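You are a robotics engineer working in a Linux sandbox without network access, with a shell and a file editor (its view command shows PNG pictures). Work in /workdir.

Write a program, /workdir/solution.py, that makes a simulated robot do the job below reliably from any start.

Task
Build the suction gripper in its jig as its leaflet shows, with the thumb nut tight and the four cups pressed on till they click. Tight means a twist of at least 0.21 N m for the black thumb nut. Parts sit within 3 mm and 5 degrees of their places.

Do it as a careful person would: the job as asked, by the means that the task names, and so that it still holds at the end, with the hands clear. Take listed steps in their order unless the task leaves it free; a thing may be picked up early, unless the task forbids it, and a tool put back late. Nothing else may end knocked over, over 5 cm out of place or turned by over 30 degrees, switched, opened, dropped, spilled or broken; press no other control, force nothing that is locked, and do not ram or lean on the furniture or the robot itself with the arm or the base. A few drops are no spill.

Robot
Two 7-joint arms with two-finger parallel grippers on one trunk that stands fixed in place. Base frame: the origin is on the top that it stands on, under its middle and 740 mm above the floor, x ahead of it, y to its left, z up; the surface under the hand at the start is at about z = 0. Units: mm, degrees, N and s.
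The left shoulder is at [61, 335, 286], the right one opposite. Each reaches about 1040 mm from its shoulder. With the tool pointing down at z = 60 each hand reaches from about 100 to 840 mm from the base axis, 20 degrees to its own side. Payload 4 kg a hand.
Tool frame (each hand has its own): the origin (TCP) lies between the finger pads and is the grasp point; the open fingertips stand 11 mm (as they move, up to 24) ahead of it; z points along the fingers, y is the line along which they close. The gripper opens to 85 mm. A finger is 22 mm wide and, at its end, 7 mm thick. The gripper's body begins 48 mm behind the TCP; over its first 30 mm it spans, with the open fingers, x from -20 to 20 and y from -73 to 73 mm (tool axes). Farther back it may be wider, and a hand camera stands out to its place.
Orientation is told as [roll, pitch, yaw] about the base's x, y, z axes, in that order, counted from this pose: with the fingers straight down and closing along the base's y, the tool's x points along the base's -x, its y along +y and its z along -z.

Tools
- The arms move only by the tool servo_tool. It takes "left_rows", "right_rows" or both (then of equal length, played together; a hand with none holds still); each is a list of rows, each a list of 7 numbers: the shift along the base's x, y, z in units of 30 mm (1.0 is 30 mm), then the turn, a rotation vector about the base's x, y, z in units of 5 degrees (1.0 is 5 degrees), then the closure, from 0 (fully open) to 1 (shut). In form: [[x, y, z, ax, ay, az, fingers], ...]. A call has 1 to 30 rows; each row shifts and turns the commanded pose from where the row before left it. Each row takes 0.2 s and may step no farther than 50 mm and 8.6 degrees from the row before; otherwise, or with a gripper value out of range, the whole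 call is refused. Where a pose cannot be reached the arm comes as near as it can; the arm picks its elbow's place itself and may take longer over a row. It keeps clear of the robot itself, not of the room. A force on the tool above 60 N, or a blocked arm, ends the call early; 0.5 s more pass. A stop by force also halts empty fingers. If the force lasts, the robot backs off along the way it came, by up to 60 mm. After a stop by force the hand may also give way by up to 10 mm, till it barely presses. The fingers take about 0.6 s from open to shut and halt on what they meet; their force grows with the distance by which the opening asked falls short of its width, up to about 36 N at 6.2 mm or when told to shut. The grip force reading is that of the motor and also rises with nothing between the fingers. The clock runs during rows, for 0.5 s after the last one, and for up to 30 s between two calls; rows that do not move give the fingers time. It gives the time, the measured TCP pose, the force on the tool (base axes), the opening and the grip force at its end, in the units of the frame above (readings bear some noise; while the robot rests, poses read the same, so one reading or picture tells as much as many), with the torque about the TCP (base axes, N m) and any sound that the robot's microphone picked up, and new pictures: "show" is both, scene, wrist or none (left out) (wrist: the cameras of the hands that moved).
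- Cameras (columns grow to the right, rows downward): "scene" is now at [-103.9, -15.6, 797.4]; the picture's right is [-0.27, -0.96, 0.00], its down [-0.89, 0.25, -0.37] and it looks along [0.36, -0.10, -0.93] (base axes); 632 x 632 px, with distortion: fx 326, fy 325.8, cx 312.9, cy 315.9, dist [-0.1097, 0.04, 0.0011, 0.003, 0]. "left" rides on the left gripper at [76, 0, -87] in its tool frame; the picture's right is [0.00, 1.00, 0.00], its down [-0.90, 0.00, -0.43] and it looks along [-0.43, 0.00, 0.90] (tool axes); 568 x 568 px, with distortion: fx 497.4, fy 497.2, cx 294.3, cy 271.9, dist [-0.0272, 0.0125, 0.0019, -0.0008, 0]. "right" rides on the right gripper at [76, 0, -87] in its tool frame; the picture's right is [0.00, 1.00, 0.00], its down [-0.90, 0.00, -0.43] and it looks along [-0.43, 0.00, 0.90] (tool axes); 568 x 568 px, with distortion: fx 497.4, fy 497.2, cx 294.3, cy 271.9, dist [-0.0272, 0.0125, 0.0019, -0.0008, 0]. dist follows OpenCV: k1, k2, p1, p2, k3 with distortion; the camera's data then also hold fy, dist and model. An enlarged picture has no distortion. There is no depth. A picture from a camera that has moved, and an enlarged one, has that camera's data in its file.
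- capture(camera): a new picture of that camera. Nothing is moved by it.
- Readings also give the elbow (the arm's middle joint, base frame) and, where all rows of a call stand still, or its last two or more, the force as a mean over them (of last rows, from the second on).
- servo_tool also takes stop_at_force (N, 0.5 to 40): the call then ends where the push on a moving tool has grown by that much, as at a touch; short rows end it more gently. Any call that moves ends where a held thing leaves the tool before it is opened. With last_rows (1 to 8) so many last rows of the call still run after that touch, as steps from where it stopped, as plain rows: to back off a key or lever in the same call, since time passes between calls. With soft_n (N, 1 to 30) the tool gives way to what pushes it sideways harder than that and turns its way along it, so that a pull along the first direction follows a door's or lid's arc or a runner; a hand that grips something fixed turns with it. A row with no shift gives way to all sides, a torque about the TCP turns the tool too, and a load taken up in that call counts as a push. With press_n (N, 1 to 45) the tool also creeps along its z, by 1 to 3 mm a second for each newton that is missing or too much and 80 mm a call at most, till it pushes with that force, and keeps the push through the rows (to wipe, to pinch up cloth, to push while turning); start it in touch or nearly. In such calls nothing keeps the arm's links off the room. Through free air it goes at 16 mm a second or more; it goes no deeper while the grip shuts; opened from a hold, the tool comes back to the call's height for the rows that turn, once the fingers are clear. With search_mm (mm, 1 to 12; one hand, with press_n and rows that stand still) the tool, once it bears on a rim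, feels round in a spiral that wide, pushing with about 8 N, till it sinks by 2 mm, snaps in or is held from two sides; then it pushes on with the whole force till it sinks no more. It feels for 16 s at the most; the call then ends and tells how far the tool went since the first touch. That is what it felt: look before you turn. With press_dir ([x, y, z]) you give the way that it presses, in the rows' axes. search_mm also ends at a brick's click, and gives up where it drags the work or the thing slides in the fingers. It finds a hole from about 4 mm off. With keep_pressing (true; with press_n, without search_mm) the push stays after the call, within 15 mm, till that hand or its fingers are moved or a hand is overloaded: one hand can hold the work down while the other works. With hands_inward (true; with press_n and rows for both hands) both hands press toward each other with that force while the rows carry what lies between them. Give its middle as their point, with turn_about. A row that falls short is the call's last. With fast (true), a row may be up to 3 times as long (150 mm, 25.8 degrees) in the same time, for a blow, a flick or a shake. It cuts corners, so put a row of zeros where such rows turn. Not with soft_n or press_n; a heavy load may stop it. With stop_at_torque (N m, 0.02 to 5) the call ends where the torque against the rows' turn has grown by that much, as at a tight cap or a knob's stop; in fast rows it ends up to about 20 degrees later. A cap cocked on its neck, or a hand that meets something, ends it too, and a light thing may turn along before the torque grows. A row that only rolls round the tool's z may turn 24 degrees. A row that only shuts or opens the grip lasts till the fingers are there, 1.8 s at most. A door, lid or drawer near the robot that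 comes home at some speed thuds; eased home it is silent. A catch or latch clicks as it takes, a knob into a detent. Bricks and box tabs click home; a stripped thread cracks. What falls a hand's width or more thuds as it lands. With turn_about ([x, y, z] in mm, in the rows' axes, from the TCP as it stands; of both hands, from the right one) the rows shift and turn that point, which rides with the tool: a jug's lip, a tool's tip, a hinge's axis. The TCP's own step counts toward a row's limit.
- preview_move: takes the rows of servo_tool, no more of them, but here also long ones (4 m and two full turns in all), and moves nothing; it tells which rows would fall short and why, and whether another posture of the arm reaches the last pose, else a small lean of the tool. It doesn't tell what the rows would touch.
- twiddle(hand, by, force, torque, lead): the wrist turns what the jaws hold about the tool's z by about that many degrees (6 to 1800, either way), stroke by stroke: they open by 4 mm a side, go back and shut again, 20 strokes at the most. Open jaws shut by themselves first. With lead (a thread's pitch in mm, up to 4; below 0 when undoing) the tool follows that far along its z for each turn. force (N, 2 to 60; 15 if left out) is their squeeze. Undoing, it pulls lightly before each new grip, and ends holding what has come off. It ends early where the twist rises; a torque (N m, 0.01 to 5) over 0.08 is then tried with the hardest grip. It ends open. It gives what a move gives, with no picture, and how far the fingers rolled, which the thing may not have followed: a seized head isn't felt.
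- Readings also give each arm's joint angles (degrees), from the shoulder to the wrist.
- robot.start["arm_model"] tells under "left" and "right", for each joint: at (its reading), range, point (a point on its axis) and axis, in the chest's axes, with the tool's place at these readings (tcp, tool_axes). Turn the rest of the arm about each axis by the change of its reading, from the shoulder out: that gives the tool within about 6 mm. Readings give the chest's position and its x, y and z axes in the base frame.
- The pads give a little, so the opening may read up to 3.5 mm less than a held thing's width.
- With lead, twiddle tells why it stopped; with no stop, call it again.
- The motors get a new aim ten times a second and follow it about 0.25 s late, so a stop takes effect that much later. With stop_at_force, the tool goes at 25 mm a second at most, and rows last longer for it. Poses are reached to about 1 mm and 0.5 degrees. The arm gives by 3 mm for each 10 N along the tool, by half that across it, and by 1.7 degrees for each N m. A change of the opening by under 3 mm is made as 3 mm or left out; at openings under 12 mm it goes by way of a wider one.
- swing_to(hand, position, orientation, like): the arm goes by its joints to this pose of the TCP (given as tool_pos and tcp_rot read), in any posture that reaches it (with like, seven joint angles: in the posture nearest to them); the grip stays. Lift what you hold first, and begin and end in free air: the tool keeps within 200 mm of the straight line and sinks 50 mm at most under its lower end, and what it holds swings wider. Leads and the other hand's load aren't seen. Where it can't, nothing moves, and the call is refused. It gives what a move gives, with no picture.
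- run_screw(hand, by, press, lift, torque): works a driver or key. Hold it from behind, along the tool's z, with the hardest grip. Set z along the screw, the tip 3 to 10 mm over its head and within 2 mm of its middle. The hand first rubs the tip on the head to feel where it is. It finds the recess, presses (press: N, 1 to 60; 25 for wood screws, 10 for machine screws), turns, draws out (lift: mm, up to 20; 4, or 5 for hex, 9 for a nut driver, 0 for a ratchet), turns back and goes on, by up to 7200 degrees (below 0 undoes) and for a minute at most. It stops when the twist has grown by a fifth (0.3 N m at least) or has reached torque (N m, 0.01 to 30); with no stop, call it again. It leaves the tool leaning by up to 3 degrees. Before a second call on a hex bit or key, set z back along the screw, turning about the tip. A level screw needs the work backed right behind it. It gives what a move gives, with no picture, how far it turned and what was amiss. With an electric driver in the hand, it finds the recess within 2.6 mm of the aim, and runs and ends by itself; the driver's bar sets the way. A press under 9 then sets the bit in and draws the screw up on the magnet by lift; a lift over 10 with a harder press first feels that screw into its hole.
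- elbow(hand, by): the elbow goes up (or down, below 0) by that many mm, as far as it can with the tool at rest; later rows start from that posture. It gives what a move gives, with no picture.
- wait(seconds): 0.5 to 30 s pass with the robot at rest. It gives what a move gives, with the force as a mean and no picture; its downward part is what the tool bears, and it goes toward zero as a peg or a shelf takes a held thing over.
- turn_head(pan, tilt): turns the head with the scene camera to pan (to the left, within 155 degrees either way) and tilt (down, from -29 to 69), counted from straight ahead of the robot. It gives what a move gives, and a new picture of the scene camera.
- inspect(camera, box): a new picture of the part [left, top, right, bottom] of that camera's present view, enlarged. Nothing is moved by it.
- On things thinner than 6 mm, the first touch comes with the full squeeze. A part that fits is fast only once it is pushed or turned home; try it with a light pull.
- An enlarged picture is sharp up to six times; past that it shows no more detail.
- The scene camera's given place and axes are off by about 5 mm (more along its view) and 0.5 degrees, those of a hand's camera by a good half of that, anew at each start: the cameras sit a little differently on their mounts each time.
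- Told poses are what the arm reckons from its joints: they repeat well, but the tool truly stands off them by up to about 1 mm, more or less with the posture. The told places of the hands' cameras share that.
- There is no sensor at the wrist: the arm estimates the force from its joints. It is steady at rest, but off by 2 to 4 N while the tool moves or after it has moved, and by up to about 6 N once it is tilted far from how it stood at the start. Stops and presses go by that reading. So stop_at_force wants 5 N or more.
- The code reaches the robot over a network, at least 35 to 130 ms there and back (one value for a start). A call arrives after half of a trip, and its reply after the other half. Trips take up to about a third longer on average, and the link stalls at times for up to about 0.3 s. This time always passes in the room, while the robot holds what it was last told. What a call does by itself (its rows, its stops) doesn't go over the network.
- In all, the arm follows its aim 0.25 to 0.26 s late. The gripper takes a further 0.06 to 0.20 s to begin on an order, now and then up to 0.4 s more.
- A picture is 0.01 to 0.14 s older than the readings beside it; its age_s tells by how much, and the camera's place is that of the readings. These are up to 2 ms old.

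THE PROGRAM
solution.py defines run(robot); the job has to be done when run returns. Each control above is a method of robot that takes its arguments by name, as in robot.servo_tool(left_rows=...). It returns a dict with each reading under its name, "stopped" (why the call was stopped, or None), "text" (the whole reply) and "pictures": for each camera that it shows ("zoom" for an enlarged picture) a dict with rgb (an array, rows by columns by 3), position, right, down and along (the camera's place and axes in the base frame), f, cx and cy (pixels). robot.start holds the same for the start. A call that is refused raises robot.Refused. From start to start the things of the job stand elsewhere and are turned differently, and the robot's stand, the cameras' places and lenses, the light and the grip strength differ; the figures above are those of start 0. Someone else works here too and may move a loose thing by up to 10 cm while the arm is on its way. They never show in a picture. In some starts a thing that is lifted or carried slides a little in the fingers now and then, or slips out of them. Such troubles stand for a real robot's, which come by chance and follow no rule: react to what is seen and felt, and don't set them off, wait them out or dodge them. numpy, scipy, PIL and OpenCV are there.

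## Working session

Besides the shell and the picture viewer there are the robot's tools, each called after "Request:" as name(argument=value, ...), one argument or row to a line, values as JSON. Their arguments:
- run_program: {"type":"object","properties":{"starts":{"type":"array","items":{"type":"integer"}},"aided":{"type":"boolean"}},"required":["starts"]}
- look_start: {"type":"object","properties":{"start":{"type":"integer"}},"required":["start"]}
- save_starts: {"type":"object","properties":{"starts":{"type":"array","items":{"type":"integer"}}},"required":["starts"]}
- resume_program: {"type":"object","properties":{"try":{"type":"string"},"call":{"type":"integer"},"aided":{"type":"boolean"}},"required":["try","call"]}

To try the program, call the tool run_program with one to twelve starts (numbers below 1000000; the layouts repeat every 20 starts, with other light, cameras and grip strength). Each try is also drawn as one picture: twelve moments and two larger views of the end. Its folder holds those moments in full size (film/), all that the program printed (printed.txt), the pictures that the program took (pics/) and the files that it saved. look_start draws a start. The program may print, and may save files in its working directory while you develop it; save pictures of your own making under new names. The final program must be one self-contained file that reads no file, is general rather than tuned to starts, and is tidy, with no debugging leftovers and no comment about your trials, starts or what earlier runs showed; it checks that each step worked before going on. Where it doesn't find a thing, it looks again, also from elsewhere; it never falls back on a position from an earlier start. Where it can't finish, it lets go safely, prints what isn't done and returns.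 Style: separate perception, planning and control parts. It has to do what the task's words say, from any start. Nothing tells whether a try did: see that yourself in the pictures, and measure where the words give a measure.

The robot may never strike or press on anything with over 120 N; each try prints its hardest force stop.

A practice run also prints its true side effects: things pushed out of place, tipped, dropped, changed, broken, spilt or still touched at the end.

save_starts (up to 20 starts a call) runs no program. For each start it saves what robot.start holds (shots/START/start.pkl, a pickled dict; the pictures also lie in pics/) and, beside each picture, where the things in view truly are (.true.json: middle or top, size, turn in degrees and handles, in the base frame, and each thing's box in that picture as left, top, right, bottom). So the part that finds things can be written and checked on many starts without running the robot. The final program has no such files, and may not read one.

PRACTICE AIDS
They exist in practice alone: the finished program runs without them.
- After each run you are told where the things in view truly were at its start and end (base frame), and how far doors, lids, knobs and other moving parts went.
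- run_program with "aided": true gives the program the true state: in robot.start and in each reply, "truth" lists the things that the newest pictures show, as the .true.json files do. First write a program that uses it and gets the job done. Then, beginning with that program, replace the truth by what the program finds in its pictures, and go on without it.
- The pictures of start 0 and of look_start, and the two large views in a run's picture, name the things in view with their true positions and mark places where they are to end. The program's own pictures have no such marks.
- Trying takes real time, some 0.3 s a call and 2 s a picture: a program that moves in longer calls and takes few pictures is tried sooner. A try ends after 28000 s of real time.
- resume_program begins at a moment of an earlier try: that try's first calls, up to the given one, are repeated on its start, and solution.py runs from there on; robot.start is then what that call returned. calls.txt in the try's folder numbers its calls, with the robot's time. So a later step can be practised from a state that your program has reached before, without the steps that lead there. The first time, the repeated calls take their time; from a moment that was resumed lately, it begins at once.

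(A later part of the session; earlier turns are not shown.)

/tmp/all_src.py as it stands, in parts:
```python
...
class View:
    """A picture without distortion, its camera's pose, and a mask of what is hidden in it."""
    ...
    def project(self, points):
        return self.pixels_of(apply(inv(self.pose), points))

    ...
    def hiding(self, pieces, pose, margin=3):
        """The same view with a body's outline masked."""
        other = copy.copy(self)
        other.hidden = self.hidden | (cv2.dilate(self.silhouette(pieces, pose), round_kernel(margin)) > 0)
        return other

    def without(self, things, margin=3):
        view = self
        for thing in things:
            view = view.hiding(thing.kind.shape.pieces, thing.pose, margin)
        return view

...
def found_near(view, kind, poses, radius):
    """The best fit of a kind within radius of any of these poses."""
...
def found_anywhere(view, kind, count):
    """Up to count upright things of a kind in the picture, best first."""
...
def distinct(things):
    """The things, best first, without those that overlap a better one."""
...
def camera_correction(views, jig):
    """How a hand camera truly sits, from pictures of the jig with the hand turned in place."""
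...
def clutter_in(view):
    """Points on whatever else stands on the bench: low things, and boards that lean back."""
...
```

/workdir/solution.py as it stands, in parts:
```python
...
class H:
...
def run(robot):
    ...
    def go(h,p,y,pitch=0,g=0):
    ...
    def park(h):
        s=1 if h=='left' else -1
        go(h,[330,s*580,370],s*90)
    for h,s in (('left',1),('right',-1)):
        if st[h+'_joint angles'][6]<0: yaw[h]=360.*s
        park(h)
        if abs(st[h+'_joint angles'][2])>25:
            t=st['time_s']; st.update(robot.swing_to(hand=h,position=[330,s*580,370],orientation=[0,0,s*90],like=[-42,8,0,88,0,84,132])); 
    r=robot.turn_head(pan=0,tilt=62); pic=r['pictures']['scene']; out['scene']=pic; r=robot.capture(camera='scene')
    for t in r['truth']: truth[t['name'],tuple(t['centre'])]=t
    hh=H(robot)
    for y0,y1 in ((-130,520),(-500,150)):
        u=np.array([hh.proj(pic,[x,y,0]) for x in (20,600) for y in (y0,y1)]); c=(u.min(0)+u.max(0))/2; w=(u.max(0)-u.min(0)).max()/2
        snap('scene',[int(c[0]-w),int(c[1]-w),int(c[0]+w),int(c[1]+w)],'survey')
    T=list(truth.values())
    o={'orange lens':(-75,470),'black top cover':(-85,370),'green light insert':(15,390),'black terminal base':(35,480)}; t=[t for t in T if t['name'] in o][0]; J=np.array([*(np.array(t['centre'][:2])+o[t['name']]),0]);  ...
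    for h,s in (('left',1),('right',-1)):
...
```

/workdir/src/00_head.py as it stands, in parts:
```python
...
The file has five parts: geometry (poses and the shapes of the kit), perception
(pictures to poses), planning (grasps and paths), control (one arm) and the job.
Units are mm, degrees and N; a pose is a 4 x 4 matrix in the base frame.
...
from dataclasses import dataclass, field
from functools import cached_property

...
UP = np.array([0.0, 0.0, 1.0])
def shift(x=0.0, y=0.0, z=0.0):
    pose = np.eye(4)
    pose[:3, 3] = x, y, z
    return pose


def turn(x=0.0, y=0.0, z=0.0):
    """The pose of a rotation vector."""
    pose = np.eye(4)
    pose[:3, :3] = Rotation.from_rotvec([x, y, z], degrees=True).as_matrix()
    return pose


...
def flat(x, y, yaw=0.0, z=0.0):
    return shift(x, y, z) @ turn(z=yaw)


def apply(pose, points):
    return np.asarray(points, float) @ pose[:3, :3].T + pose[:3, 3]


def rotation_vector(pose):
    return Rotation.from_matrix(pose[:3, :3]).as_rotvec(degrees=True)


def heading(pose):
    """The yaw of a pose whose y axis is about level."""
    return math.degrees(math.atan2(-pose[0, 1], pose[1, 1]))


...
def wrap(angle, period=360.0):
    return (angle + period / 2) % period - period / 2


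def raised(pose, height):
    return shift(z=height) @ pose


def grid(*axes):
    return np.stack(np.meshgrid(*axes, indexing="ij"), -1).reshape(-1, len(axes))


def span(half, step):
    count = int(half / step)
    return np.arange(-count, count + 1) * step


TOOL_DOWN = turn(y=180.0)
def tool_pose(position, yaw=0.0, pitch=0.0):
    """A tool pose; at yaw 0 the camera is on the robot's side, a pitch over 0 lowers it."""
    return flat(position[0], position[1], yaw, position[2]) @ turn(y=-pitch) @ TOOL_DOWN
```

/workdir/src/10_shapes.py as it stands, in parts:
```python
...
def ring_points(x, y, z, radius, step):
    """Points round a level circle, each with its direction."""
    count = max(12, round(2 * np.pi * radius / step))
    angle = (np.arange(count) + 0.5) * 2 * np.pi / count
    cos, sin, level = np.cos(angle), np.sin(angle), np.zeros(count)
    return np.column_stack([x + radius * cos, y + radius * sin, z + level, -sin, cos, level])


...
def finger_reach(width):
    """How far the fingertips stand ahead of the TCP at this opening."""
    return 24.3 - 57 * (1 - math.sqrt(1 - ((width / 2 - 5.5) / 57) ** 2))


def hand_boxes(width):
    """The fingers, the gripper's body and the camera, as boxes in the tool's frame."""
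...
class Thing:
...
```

View /tmp/a.png

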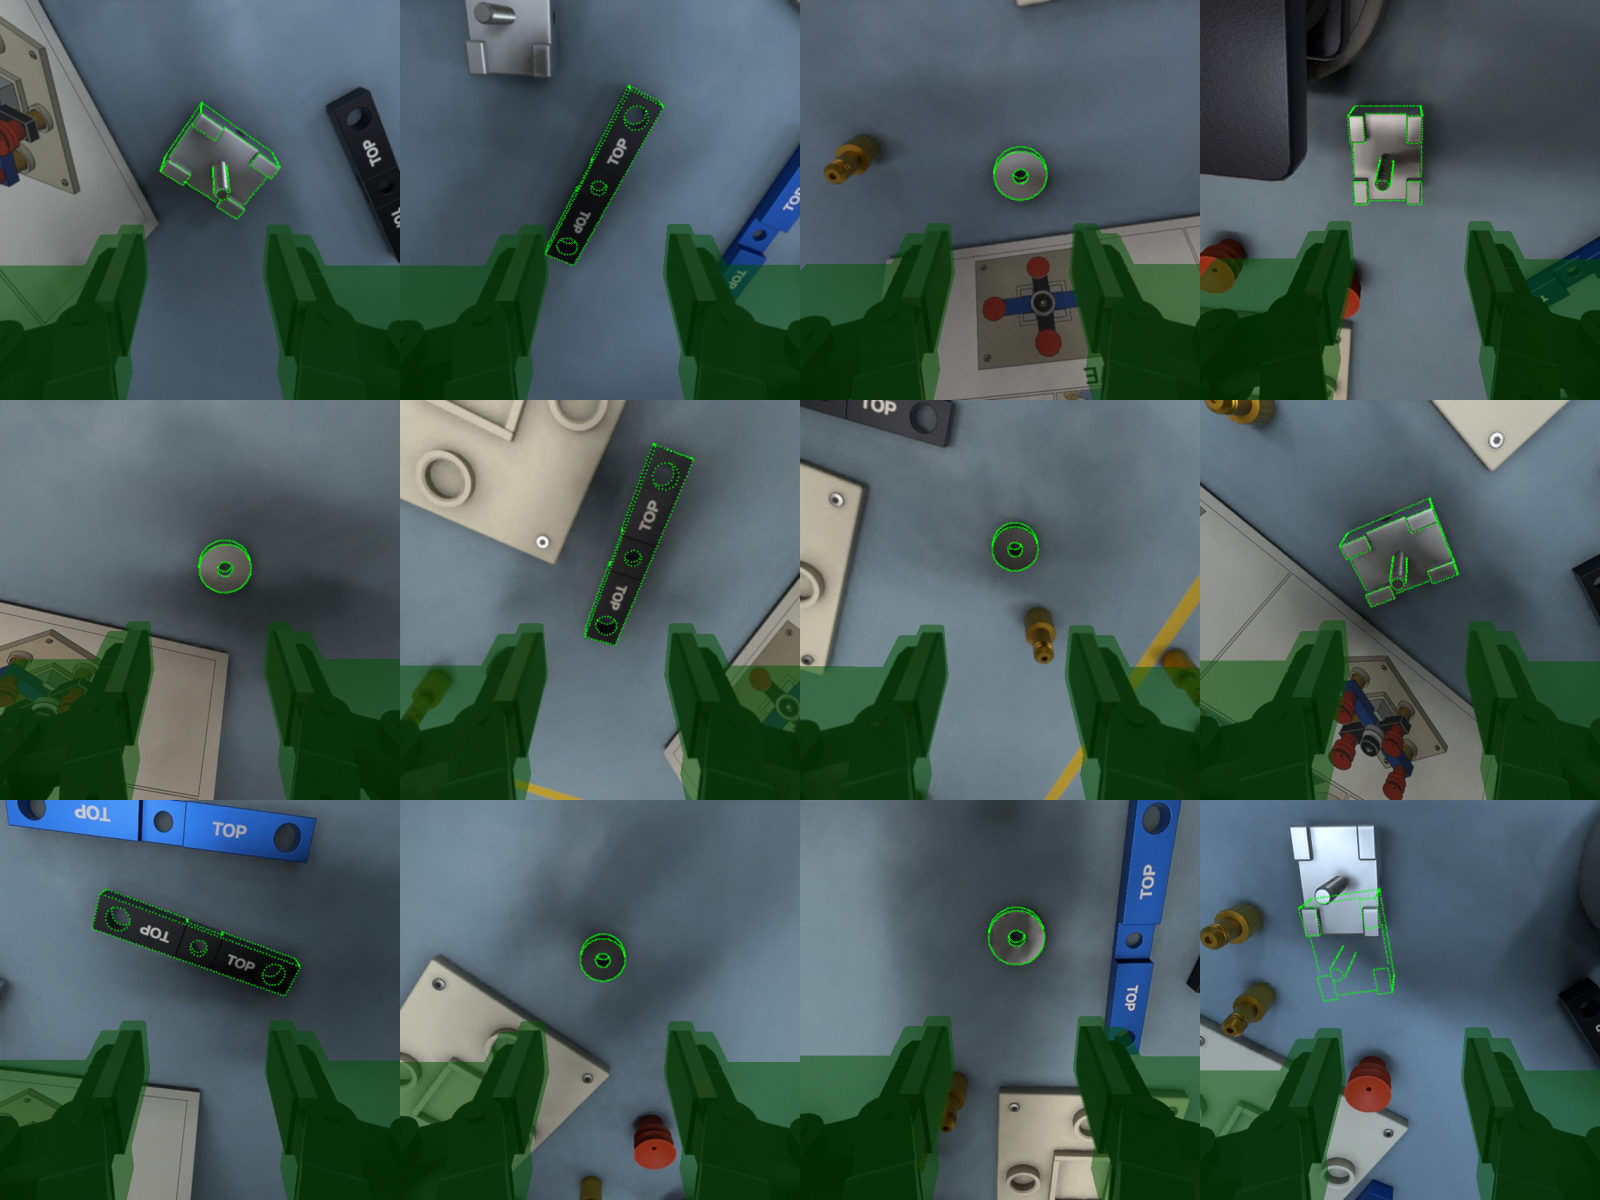

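```bash
cd /workdir && cat > src/30_plan.py <<'E'


# =============================================================================
# Planning
# =============================================================================

@dataclass(frozen=True)
class Grip:
    """A way to take an upright part: where, along which line, and how low the fingertips go."""
    width: float
    tip_height: float
    along: float = 0.0
    yaw: float = 0.0


def all_round(width, tip_height):
    return [Grip(width, tip_height, 0.0, yaw) for yaw in range(0, 360, 15)]


def beside_middle(distance):
    """The two grips on an arm that leave its middle under the camera."""
    return [Grip(22.0, 2.5, distance, 0.0), Grip(22.0, 2.5, -distance, 180.0)]


GRIPS = {
    HUB: [Grip(width, 10.0, 0.0, yaw) for width, yaw in ((42, 0), (42, 180), (56, 90), (56, 270))],
    HOLDER: all_round(20.0, 11.0),
    LONG_ARM: beside_middle(41.0),
    SHORT_ARM: beside_middle(36.0),
    DISC: all_round(34.0, 2.5),
    NUT: all_round(28.0, 4.0),
    CUP: all_round(32.0, 3.0),
}


@dataclass(frozen=True, eq=False)
class Step:
    """A part's place in the jig, and the height of its underside where it first meets anything."""
    kind: Kind
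    seat: np.ndarray
    entry: float


STEPS = ([Step(HUB, flat(0, 0, 0, 10), 17.0)]
         + [Step(HOLDER, flat(x, y, 0, 10), 18.0) for x, y in RING_PLACES]
         + [Step(LONG_ARM, flat(0, 0, 0, 32), 71.0), Step(SHORT_ARM, flat(0, 0, 90, 32), 68.0),
            Step(DISC, flat(0, 0, 0, 46), 71.0), Step(NUT, flat(0, 0, 0, 55), 71.0)]
         + [Step(CUP, flat(x, y, 0, 46), 56.0) for x, y in RING_PLACES])

OPEN_BY = 18.0          # the opening beyond a part's width on the way down to it
RELEASE_BY = 10.0       # and on the way up from it
LOOK_HEIGHT = 90.0      # above a grasp, for the first look
CARRY_HEIGHT = 88.0     # of a carried part's underside
HOVER_GAP = 6.0         # above a part's entry, for the last look
LEAST_CLEARANCE = 2.5


class Reach:
    """What one arm can reach, judged by where the wrist is from the shoulder."""

    WRIST_BEHIND_TCP = 309.5
    NEAREST, FARTHEST = 262.0, 712.0
    MOST_ROLL = 148.0

    def __init__(self, shoulder):
        self.shoulder = np.array(shoulder, float)
        self.side = 1 if shoulder[1] > 0 else -1

    def to_wrist(self, tool):
        return tool[:3, 3] - self.WRIST_BEHIND_TCP * tool[:3, 2] - self.shoulder

    def bearing(self, tool):
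        x, y, _ = self.to_wrist(tool)
        return math.degrees(math.atan2(y, x))

    def roll(self, tool):
        """The angle of the last joint, about."""
        return wrap(180 + self.side * (self.bearing(tool) - heading(tool)))

    def strain(self, tool):
        """The cost of a pose: 0 for an easy one, infinite out of reach."""
        stretch, roll = norm(self.to_wrist(tool)), abs(self.roll(tool))
        if not self.NEAREST < stretch < self.FARTHEST or roll > self.MOST_ROLL:
            return math.inf
        return max(roll - 110, 0) / 8 + max(300 - stretch, stretch - 670, 0) / 8

    def route(self, start, goal, start_roll=None, lag=1.0, stride=40.0):
        """Poses from start to goal that keep off the shoulder and the last joint's stop.

        With a lag over 1 the tool turns late on the way, under 1 early.
        """
        rolls = [self.roll(start), self.roll(goal)]
        if start_roll is not None:
            rolls[0] = start_roll + wrap(rolls[0] - start_roll)
        yaws = [self.bearing(tool) + self.side * (180 - roll) for tool, roll in zip((start, goal), rolls)]
        leans = [rotation_vector(turn(z=-yaw) @ tool @ TOOL_DOWN) for tool, yaw in zip((start, goal), yaws)]
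        count = int(max(norm(goal[:3, 3] - start[:3, 3]) / stride,
                        math.hypot(yaws[1] - yaws[0], norm(leans[1] - leans[0])) / 7.5)) + 1
        poses = []
        for done in np.arange(1, count) / count:
            turned = done ** lag if lag >= 1 else 1 - (1 - done) ** (1 / lag)
            tool = (shift(*(start[:3, 3] + done * (goal[:3, 3] - start[:3, 3])))
                    @ turn(z=yaws[0] + turned * (yaws[1] - yaws[0]))
                    @ turn(*(leans[0] + turned * (leans[1] - leans[0]))) @ TOOL_DOWN)
            poses.append(self.off_the_shoulder(tool))
        return poses + [goal]

    def off_the_shoulder(self, tool):
        wrist = self.to_wrist(tool)
        wanted = math.sqrt(max(self.NEAREST ** 2 - wrist[2] ** 2, 0.0))
        return shift(*(wrist[:2] * max(wanted / norm(wrist[:2]) - 1, 0.0))) @ tool


def column_points(x, y, radius, height):
    return np.vstack([ring_points(x, y, z, radius, 10.0)[:, :3] for z in np.arange(0, height, 10.0)])


class Room:
    """Points on everything that a hand and its load have to keep clear of."""

    def __init__(self, clouds):
        self.points = np.vstack(clouds)
        self.tree = cKDTree(self.points)

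    def hand_clearance(self, tool, opening):
        near = self.points[self.tree.query_ball_point(apply(tool, (0, 0, -90)), 190.0)]
        inside = apply(inv(tool), near)
        gaps = [norm(np.maximum(low - inside, 0) + np.maximum(inside - high, 0), axis=1).min(initial=50.0)
                for low, high in hand_boxes(opening)]
        return min(gaps)

    def load_clearance(self, thing):
        return float(min(self.tree.query(thing.skin, distance_upper_bound=50.0)[0].min(), 50.0))

    def route_clearance(self, poses, opening, load=None):
        """The least gap on a route; load is a thing with its pose in the tool's frame."""
        gaps = [self.hand_clearance(tool, opening) for tool in poses]
        if load is not None:
            gaps += [self.load_clearance(Thing(load.kind, tool @ load.pose)) for tool in poses]
        return min(gaps)


def crowding(clearance):
    """The cost of a small gap."""
    return math.inf if clearance < LEAST_CLEARANCE else max(14.0 - clearance, 0.0) ** 2 / 5


def clearest_route(reach, room, start, goal, opening, load=None, start_roll=None):
    """The first roomy one of the routes that turn evenly, late or early, and its least gap."""
    best = None
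    for lag in (1.0, 3.0, 1 / 3):
        poses = reach.route(start, goal, start_roll, lag)
        gap = room.route_clearance(poses, opening, load)
        if best is None or gap > best[1] + 1:
            best = poses, gap
        if gap > 10:
            break
    return best


def grasp_pose(thing, grip, pitch):
    """The tool's pose for a grip, leaning by pitch about the line along which it closes."""
    bite = 8.0
    place = apply(thing.pose, (grip.along, 0.0, 0.0))
    lean = math.radians(abs(pitch))
    place[2] += grip.tip_height + bite * math.cos(lean) + 11 * math.sin(lean)
    return tool_pose(place, heading(thing.pose) + grip.yaw, pitch) @ shift(z=bite - finger_reach(grip.width))


def look_pose(grasp):
    return raised(grasp, LOOK_HEIGHT)


def carrying(tool, load):
    """The same pose at the height at which a load is carried."""
    return raised(tool, CARRY_HEIGHT - apply(tool @ load.pose, load.kind.shape.skin)[:, 2].min())


def alike_poses(kind, pose):
    """The poses in which a part is the same as in this one."""
    return [pose @ turn(z=yaw) for yaw in range(0, 360, 180 if kind.yaw_step else 15)]


@dataclass
class Plan:
    """How one hand takes a part, and the pose that the part then gets."""
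    hand: str
    grip: Grip
    pitch: float
    grasp: np.ndarray
    goal: np.ndarray = None


def ranked_grasps(thing, reaches, room, ready_hand):
    """The grasps on a thing that are in reach and clear, easiest first."""
    for pitches in ((0,), (-10, 10), (-20, 20), (-30, 30)):
        options = []
        for (hand, reach), grip, pitch in product(reaches.items(), GRIPS[thing.kind], pitches):
            grasp = grasp_pose(thing, grip, pitch)
            cost = max(reach.strain(grasp), reach.strain(look_pose(grasp)))
            if cost < math.inf:
                cost += crowding(room.hand_clearance(grasp, grip.width + OPEN_BY))
                cost += 2.0 * (hand != ready_hand) + abs(reach.roll(grasp)) / 100 + grip.width / 10
                options.append((cost, Plan(hand, grip, pitch, grasp)))
        yield from (plan for cost, plan in sorted(options, key=lambda o: o[0]) if cost < math.inf)


def ranked_goals(load, goals, width, reach, room, start):
    """The goal poses that a held thing can be brought to, easiest first."""
    options = []
    for goal in goals:
        tool = goal @ inv(load.pose)
        cost = max(reach.strain(tool), reach.strain(carrying(tool, load)))
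        if cost < math.inf:
            cost += crowding(room.hand_clearance(tool, width + RELEASE_BY) + 4.0)
            options.append((cost + abs(reach.roll(tool) - reach.roll(start)) / 100, goal))
    return [goal for cost, goal in sorted(options, key=lambda o: o[0]) if cost < math.inf]
E
cat > src/40_arm.py <<'E'


# =============================================================================
# Control
# =============================================================================

class Trouble(Exception):
    """Something went otherwise than planned."""


class Link:
    """The robot, with its latest readings."""

    def __init__(self, robot):
        self.robot, self.readings = robot, dict(robot.start)

    def call(self, control, **arguments):
        try:
            reply = getattr(self.robot, control)(**arguments)
        except self.robot.Refused as refusal:
            raise Trouble(f"{control} was refused: {refusal}") from refusal
        self.readings.update(reply)
        return reply

    def picture(self, camera, box):
        return self.call("inspect", camera=camera, box=[int(side) for side in box])["pictures"]["zoom"]


def rows_between(start, poses, closure, fine=True):
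    """The rows that lead through the poses; fine ones keep within a row's limits."""
    rows = []
    for before, after in zip([start] + poses, poses):
        step, rotation = after[:3, 3] - before[:3, 3], rotation_vector(after @ inv(before))
        count = int(max(norm(step) / 48, norm(rotation) / 8.4)) + 1 if fine else 1
        rows += [[*map(float, step / 30 / count), *map(float, rotation / 5 / count), closure]] * count
    return rows


def straight(start, goal, stride):
    """Evenly spaced poses on the line to a goal."""
    step, rotation = goal[:3, 3] - start[:3, 3], rotation_vector(goal @ inv(start))
    count = int(norm(step) / stride) + 1
    poses = [turn(*(rotation * k / count)) @ start for k in range(1, count + 1)]
    for k, pose in enumerate(poses, 1):
        pose[:3, 3] = start[:3, 3] + step * k / count
    return poses


class Arm:
    """One arm with its gripper and its camera."""

    FULL_OPENING = 85.0
    TOUCH = 7.0
    ELBOW_UP = [-42, 8, 0, 88, 0, 84, 132]

    def __init__(self, link, hand):
        self.link, self.hand = link, hand
        joints = link.readings["arm_model"][hand]["point"]
        self.reach = Reach(np.add(link.readings["chest position"], (*joints[0][:2], joints[1][2])))
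        self.rest = tool_pose(self.reach.shoulder + (270, self.reach.side * 250, 85), self.reach.side * 90)
        self.picture_size = link.readings["pictures"][hand]["rgb"].shape[1::-1]
        self.closure = 0.0
        self.correction = None
        self.parked = False

    def reading(self, name):
        return self.link.readings[f"{self.hand}_{name}"]

    @property
    def pose(self):
        pose = shift(*self.reading("tool_pos"))
        pose[:3, :3] = Rotation.from_euler("xyz", self.reading("tcp_rot"), degrees=True).as_matrix()
        return pose @ TOOL_DOWN

    @property
    def width(self):
        return self.reading("grip_width")

    @property
    def roll(self):
        return self.reading("joint angles")[6]

    def play(self, rows, **options):
        """Plays rows; gives the last reply."""
        self.parked = False
        for first in range(0, len(rows), 30):
            reply = self.link.call("servo_tool", **{f"{self.hand}_rows": rows[first:first + 30]}, **options)
            if reply["stopped"]:
                break
        return reply

    def still(self, count):
        return [[0.0] * 6 + [self.closure]] * count

    def follow(self, poses):
        """Goes through free air and checks that it got there."""
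        reply = self.play(rows_between(self.pose, poses, self.closure) + self.still(2))
        if reply["stopped"]:
            raise Trouble(f"the {self.hand} arm stopped: {reply['stopped']}")
        miss = inv(self.pose) @ poses[-1]
        if norm(miss[:3, 3]) > 5 or norm(rotation_vector(miss)) > 3:
            raise Trouble(f"the {self.hand} arm fell short of its aim")

    def go_straight(self, goal, stride=25.0):
        self.follow(straight(self.pose, goal, stride))

    def rise(self, height, stride=15.0):
        self.go_straight(raised(self.pose, height), stride)

    def feel_towards(self, goal, stride=3.0, force=TOUCH):
        """Goes gently towards a goal; tells whether a touch stopped it."""
        rows = rows_between(self.pose, straight(self.pose, goal, stride), self.closure)
        return bool(self.play(rows + self.still(1), stop_at_force=force)["stopped"])

    def set_opening(self, opening):
        """The opening for the rows that follow."""
        self.closure = float(np.clip(1 - opening / self.FULL_OPENING, 0, 1))

    def open_to(self, opening):
        self.set_opening(opening)
        self.play(self.still(3))

    def shut(self):
        self.open_to(0.0)

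    def can_follow(self, poses):
        reply = self.link.call("preview_move", **{
            f"{self.hand}_rows": rows_between(self.pose, poses, self.closure, fine=False)})
        return "fall short" not in reply["text"]

    def park(self):
        """Goes from free air to the rest pose, out of the way of the other arm and the head camera."""
        if not self.parked:
            self.follow(self.reach.route(self.pose, self.rest, self.roll))
            if abs(self.reading("joint angles")[2]) > 25:
                self.link.call("swing_to", hand=self.hand, position=self.rest[:3, 3].tolist(),
                               orientation=[0.0, 0.0, heading(self.rest)], like=self.ELBOW_UP)
            self.parked = True

    def look(self):
        """A picture from the hand's camera, with the fingers masked."""
        picture = self.link.picture(self.hand, (0, 0, *self.picture_size))
        view = View.of(picture, np.eye(4) if self.correction is None else self.correction)
        return view.hiding([grid(*box.T) for box in hand_boxes(self.width)[3:]], self.pose)
E
cat > src/50_job.py <<'E'


# =============================================================================
# The job
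# =============================================================================

KIT = {CUP: 4, HOLDER: 4, LONG_ARM: 1, SHORT_ARM: 1, NUT: 1, HUB: 1, DISC: 1}
SURVEY_STRIPS = ((-500, 150), (-130, 520))
IN_HAND = (2.5, 0.5, 2.5, 0.7, 4.0, 1.0)
NUT_PITCH, NUT_TORQUE = 1.25, 0.33


class Job:
    def __init__(self, robot):
        self.link = Link(robot)
        self.arms = {hand: Arm(self.link, hand) for hand in ("left", "right")}
        self.arm = self.arms["left"]
        self.jig = None
        self.loose, self.seated = [], []
        self.clutter = np.zeros((0, 3))

    # ---- knowing where things are ----

    def room(self, but=None):
        things = [thing for thing in [self.jig] + self.seated + self.loose if thing is not but]
        stands = [column_points(*arm.reach.shoulder[:2], 68.0, 340.0) for arm in self.arms.values()]
        return Room([thing.skin for thing in things] + stands + [column_points(0, 0, 50.0, 340.0), self.clutter])

    def head_views(self):
        for arm in self.arms.values():
            self.withdraw(arm)
        whole = View.of(self.link.call("turn_head", pan=0, tilt=62)["pictures"]["scene"])
        views = []
        for strip in SURVEY_STRIPS:
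            pixels = whole.project(grid((20, 600), strip, [0]))
            middle, half = (pixels.min(0) + pixels.max(0)) / 2, np.ptp(pixels, axis=0).max() / 2
            middle = np.clip(middle, half, len(whole.rgb) - half)
            views.append(View.of(self.link.picture("scene", (*(middle - half), *(middle + half)))))
        return views

    def without_robot(self, view):
        for arm in self.arms.values():
            shoulder = arm.reach.shoulder
            joints = [shoulder * (1, 1, 0), shoulder, arm.reading("elbow")]
            bulk = grid(*[(-80, 80)] * 3)
            view = view.hiding([np.vstack([bulk + a, bulk + b]) for a, b in zip(joints, joints[1:])], np.eye(4))
        return view.hiding([grid((-60, 70), (-55, 55), (0, 300))], np.eye(4))

    def survey(self):
        views = self.head_views()
        jigs = distinct([jig for view in views for jig in found_anywhere(view, JIG, 1)])
        if not jigs:
            raise Trouble("the jig isn't to be seen")
        if self.jig is None:
            self.jig = jigs[0]
            self.calibrate(self.arms["left" if self.jig.pose[1, 3] < 50 else "right"])
        offset = shift(*(self.jig.pose - jigs[0].pose)[:3, 3])
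        views = [View(view.rgb, offset @ view.pose, view.focal, view.centre) for view in views]
        views = [view.without([self.jig] + self.seated) for view in views]
        self.loose = []
        for kind, count in KIT.items():
            count -= sum(thing.kind is kind for thing in self.seated)
            found = []
            for view in views:
                if sum(thing.score > kind.least_score + 0.2 for thing in found) < count:
                    found = distinct(found + found_anywhere(view, kind, count))[:count]
            self.loose += found
            views = [view.without(found, 4) for view in views]
        self.clutter = np.vstack([clutter_in(self.without_robot(view)) for view in views])

    def over_jig(self, arm, roll=0.0, height=190.0):
        place = self.jig.pose[:3, 3] + height * UP
        return tool_pose(place, arm.reach.bearing(tool_pose(place)) + arm.reach.side * (180 - roll))

    def calibrate(self, arm):
        self.engage(arm)
        views = []
        for roll in (125, 5, -115):
            arm.follow(arm.reach.route(arm.pose, self.over_jig(arm, roll), arm.roll))
            views.append(arm.look().without(self.seated))
        rough = found_near(views[1], JIG, [self.jig.pose @ turn(z=yaw) for yaw in (-2, 0, 2)], 25)
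        correction, support = camera_correction(views, rough)
        if support < 0.5:
            raise Trouble(f"the {arm.hand} hand's camera doesn't make out the jig")
        arm.correction = correction
        self.jig = refined(arm.look().without(self.seated), rough, reach=6.0)

    # ---- moving about ----

    def withdraw(self, arm):
        if not arm.parked:
            if self.jig is not None:
                self.travel(arm, self.over_jig(arm, np.clip(arm.roll, -120, 120)))
            arm.park()

    def engage(self, arm):
        """Makes this arm the working one."""
        if arm is not self.arm:
            self.withdraw(self.arm)
            self.arm = arm
        if arm.parked:
            arm.follow(arm.reach.route(arm.pose, self.over_jig(arm, 125), arm.roll))

    def travel(self, arm, goal, load=None, opening=None):
        opening = arm.width if opening is None else opening
        poses, gap = clearest_route(arm.reach, self.room(), arm.pose, goal, opening, load, arm.roll)
        arm.follow(poses)

    # ---- one part ----

    def plan_for(self, thing, step):
        room = self.room(but=thing)
        reaches = {hand: arm.reach for hand, arm in self.arms.items()}
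        goals = alike_poses(step.kind, self.jig.pose @ step.seat)
        for plan in ranked_grasps(thing, reaches, room, self.arm.hand):
            arm = self.arms[plan.hand]
            load = Thing(thing.kind, inv(plan.grasp) @ thing.pose)
            ranked = ranked_goals(load, goals, plan.grip.width, arm.reach, room, plan.grasp)
            if not ranked:
                continue
            plan.goal = ranked[0]
            self.engage(arm)
            if arm.correction is None:
                self.calibrate(arm)
            look, place = look_pose(plan.grasp), plan.goal @ inv(load.pose)
            way = arm.reach.route(arm.pose, look, arm.roll)[::-4][::-1] + [plan.grasp]
            if arm.can_follow(way):
                return plan
        raise Trouble(f"no grasp on the {thing.kind.name} is in reach")

    def seen_again(self, arm, thing, radius):
        """Updates a loose thing from the hand's camera."""
        yaws = span(2 * thing.kind.yaw_step, thing.kind.yaw_step) if thing.kind.yaw_step else [0]
        seen = found_near(arm.look(), thing.kind, [thing.pose @ turn(z=yaw) for yaw in yaws], radius)
        if seen.score < thing.kind.least_score:
            raise Trouble(f"the {thing.kind.name} isn't where it was")
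        thing.pose, thing.score = seen.pose, seen.score

    def take(self, thing, plan):
        arm, grip = self.arms[plan.hand], plan.grip
        arm.set_opening(grip.width + OPEN_BY)
        self.travel(arm, look_pose(plan.grasp), opening=grip.width + OPEN_BY)
        self.seen_again(arm, thing, 25)
        grasp = grasp_pose(thing, grip, plan.pitch)
        arm.follow([look_pose(grasp)] + straight(look_pose(grasp), raised(grasp, 30), 20))
        self.seen_again(arm, thing, 8)
        grasp = grasp_pose(thing, grip, plan.pitch)
        arm.go_straight(raised(grasp, 28))
        if arm.feel_towards(grasp, 4.0) and (arm.pose - grasp)[2, 3] > 2:
            raise Trouble(f"the fingers met something on the way down to the {thing.kind.name}")
        arm.shut()
        if not grip.width - 6 < arm.width < grip.width + 3:
            raise Trouble(f"the fingers didn't get the {thing.kind.name}")
        self.loose.remove(thing)
        load = Thing(thing.kind, inv(arm.pose) @ thing.pose)
        load.pose[1, 3] = 0.0
        arm.go_straight(carrying(arm.pose, load), 15)
        return load

    def measured(self, arm, load):
        """The load and the jig, both from one picture."""
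        view, tool = arm.look(), arm.pose
        bare = View(view.rgb, view.pose, view.focal, view.centre)
        held = refined(bare, Thing(load.kind, tool @ load.pose), IN_HAND, 3.0, tool)
        self.jig = refined(view.without(self.seated + [held], 6), self.jig, (1.5, 1.5, 0.3, 0, 0, 0.5), 2.0)
        return Thing(load.kind, inv(tool) @ held.pose, held.score)

    def insert(self, arm, load, step, goal):
        in_jig = inv(self.jig.pose) @ goal
        hover = step.entry + HOVER_GAP - step.seat[2, 3]
        self.travel(arm, carrying(goal @ inv(load.pose), load), load)
        arm.go_straight(raised(goal @ inv(load.pose), hover), 15)
        for _ in range(3):
            load = self.measured(arm, load)
            tool = self.jig.pose @ in_jig @ inv(load.pose)
            miss = inv(arm.pose) @ raised(tool, hover)
            arm.go_straight(raised(tool, hover))
            if norm(miss[:3, 3]) < 1.5:
                break
        arm.feel_towards(raised(tool, -3.0), 2.0)
        return load, (arm.pose - tool)[2, 3], tool

    def assemble(self, step):
        thing = min((t for t in self.loose if t.kind is step.kind), key=lambda t: -t.score)
        plan = self.plan_for(thing, step)
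        arm = self.arms[plan.hand]
        load = self.take(thing, plan)
        load, gap, tool = self.insert(arm, load, step, plan.goal)
        print(step.kind.name, "gap", gap)
        if step.kind is NUT:
            for _ in range(6):
                reply = self.link.call("twiddle", hand=arm.hand, by=1800, lead=NUT_PITCH, torque=NUT_TORQUE)
                if "twist" in reply["text"].split("time_s")[0]:
                    break
        if step.kind is CUP:
            arm.play(arm.still(12), press_n=28)
        arm.open_to(plan.grip.width + RELEASE_BY)
        arm.go_straight(raised(tool, 75))
        seen = refined(arm.look().without(self.seated if step.kind is HOLDER else []), Thing(step.kind, self.jig.pose @ step.seat), (1.5, 1.5, 3, 2, 2, 2))
        off = inv(self.jig.pose @ step.seat) @ seen.pose
        print("  seen", np.round(off[:3, 3], 2), np.round(rotation_vector(off), 1), round(seen.score, 2))
        self.seated.append(Thing(step.kind, self.jig.pose @ step.seat))
        arm.go_straight(raised(arm.pose, max(115 - arm.pose[2, 3], 1)))

    def run(self):
        self.survey()
        for step in STEPS:
            for attempt in range(3):
                try:
                    self.assemble(step)
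                    break
                except Trouble as trouble:
                    print(trouble)
                    self.arm.open_to(60)
                    self.arm.go_straight(raised(self.arm.pose, max(125 - self.arm.pose[2, 3], 1)))
                    self.survey()
        self.withdraw(self.arm)


def run(robot):
    Job(robot).run()
E
sed -i 's/^from functools import cached_property/from functools import cached_property\nfrom itertools import product/' src/00_head.py
cat > dev/shim.py <<'E'


# ---------------- development shim ----------------
import pickle as _pk, time as _tm, builtins as _bi, traceback as _tb
_log=None; _n=[0]; _truth={}
def print(*a):
    _log.write('## '+' '.join(str(x) for x in a)+'\n'); _log.flush()
def _r(x,n=1): return np.round(np.array(x,float),n).tolist()
_call0=Link.call
def _call(self,control,**k):
    r=_call0(self,control,**k); _n[0]+=1
    h='left' if 'left_rows' in k else 'right' if 'right_rows' in k else k.get('hand')
    s=f"{_n[0]:3d} t{self.readings['time_s']:.0f} {control[:7]}"
    if control=='preview_move': s+=' '+r['text'][:150]
    elif h:
        o={a:b for a,b in k.items() if 'rows' not in a and a!='hand'}
        if h+'_rows' in k: s+=f" n{len(k[h+'_rows'])} d{_r(np.sum(k[h+'_rows'],0)[:3]*30)}"
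        s+=f" {h[0]} {o or ''} p{r[h+'_tool_pos']} r{r[h+'_tcp_rot']} F{r[h+'_contact_force']} w{r[h+'_grip_width']} j{round(r[h+'_joint angles'][2])},{round(r[h+'_joint angles'][6])}"
        known=('left_','right_','time_s','chest','head pan','truth','pictures')
        extra=[l for l in r['text'].split('\n') if l.strip() and not l.startswith(known)]
        if r['stopped'] or extra: s+=f" T{r[h+'_torque']} STOP={r['stopped']} | "+' / '.join(l for l in extra if l!=r['stopped'])[:400]
        ks=[a for a in r if not a.startswith(known) and a not in('text','stopped')]
        if ks: s+=' KEYS '+str({a:r[a] for a in ks})[:300]
    else: s+=' '+str(k.get('camera',''))
    _log.write(s+'\n'); _log.flush()
    return r
Link.call=_call
_V=[]
_ref0=refined
def refined(view,thing,spread=ON_BENCH,reach=2.5,axes=np.eye(4)):
    t=_ref0(view,thing,spread,reach,axes)
    if view.eye[2]<600 and spread is not ON_BENCH:
        d=inv(axes)[:3,:3]
        print(f'   fit {thing.kind.name} d{_r(d@(t.middle-thing.middle),2)} r{_r(d@rotation_vector(t.pose@inv(thing.pose)))} s{t.score:.2f}')
    if view.eye[2]<600:
        _V.append(dict(n=_n[0],kind=thing.kind.name,before=thing.pose,after=t.pose,score=t.score,spread=spread,reach=reach,axes=axes,pose=view.pose,f=view.focal,c=view.centre,hidden=np.packbits(view.hidden)))
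    return t
_run0=run
def run(robot):
    global _log
    _log=open('log.txt','w'); t0=_tm.process_time()
    try: _run0(robot)
    except Exception: print(_tb.format_exc()); _bi.print(_tb.format_exc()[-400:])
    finally:
        print('cpu',round(_tm.process_time()-t0)); _pk.dump(_V,open('fits.pkl','wb'))
E
cat > build.sh <<'E'
#!/bin/sh
cd /workdir; cat src/*.py > solution.py; [ "$1" = final ] || cat dev/shim.py $1 >> solution.py; python3 -c "import solution" && wc -l solution.py; rm -rf __pycache__
E
chmod +x build.sh; ./build.sh
```

```text
1297 solution.py
```

Request:
run_program(
  starts=[0],
)

```text
start 0: the program ran to its end; ended at 339 s after 200 calls; force stops 0; side effects: none; picture: runs/009_start0/film.png
truly, at the start (base frame, mm): gripper hub middle [468.0, -164.0, 31.0], turned -107.0 degrees; brass cup holder middle [256.0, 26.0, 23.0], turned -175.0 degrees; brass cup holder middle [354.0, -268.0, 23.0], turned -106.0 degrees; brass cup holder middle [489.0, -51.0, 23.0], turned -120.0 degrees; brass cup holder middle [288.0, -235.0, 23.0], turned 142.0 degrees; long blue arm middle [395.0, 146.0, 7.0], turned -51.0 degrees; short black arm middle [452.0, 29.0, 7.0], turned 169.0 degrees; clamp disc middle [248.0, 118.0, 5.0], turned -147.0 degrees; black thumb nut middle [236.0, -346.0, 7.0], turned 35.0 degrees; red suction cup middle [209.0, -77.0, 15.0], turned -112.0 degrees; red suction cup middle [436.0, -251.0, 15.0], turned 61.0 degrees; red suction cup middle [372.0, -410.0, 15.0], turned 11.0 degrees; red suction cup middle [184.0, -181.0, 15.0], turned 141.0 degrees; gripper leaflet middle [634.0, -100.0, 133.0], turned -90.0 degrees; black top cover middle [405.0, -470.0, 9.0], turned -180.0 degrees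; green light insert middle [305.0, -490.0, 16.0], turned -180.0 degrees
truly, at the end (base frame, mm): gripper hub middle [319.0, -100.0, 41.0], turned -90.0 degrees; brass cup holder middle [320.0, -34.0, 33.0], turned -175.0 degrees; brass cup holder middle [270.0, -100.0, 33.0], turned -80.0 degrees; brass cup holder middle [367.0, -100.0, 34.0], turned -93.0 degrees; brass cup holder middle [320.0, -166.0, 33.0], turned 158.0 degrees; long blue arm middle [319.0, -100.0, 39.0], turned -90.0 degrees; short black arm middle [319.0, -101.0, 57.0], turned 178.0 degrees; clamp disc middle [319.0, -101.0, 68.0], turned 144.0 degrees; black thumb nut middle [314.0, -106.0, 79.0], turned 178.0 degrees; red suction cup middle [209.0, -77.0, 15.0], turned -112.0 degrees; red suction cup middle [436.0, -251.0, 15.0], turned 61.0 degrees; red suction cup middle [372.0, -410.0, 15.0], turned 11.0 degrees; red suction cup middle [184.0, -181.0, 15.0], turned 141.0 degrees; orange lens middle [395.0, -570.0, 26.0], turned -180.0 degrees; black terminal base middle [285.0, -580.0, 21.0], turned -180.0 degrees; green light insert middle [305.0, -490.0, 16.0], turned -180.0 degrees
most recent call last):
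  File "solution.py", line 1294, in run
    try: _run0(robot)
         ~~~~~^^^^^^^
  File "solution.py", line 1252, in run
    Job(robot).run()
    ~~~~~~~~~~~~~~^^
  File "solution.py", line 1247, in run
    self.survey()
    ~~~~~~~~~~~^^
  File "solution.py", line 1084, in survey
    raise Trouble("the jig isn't to be seen")
<run_path>.Trouble: the jig isn't to be seen
```

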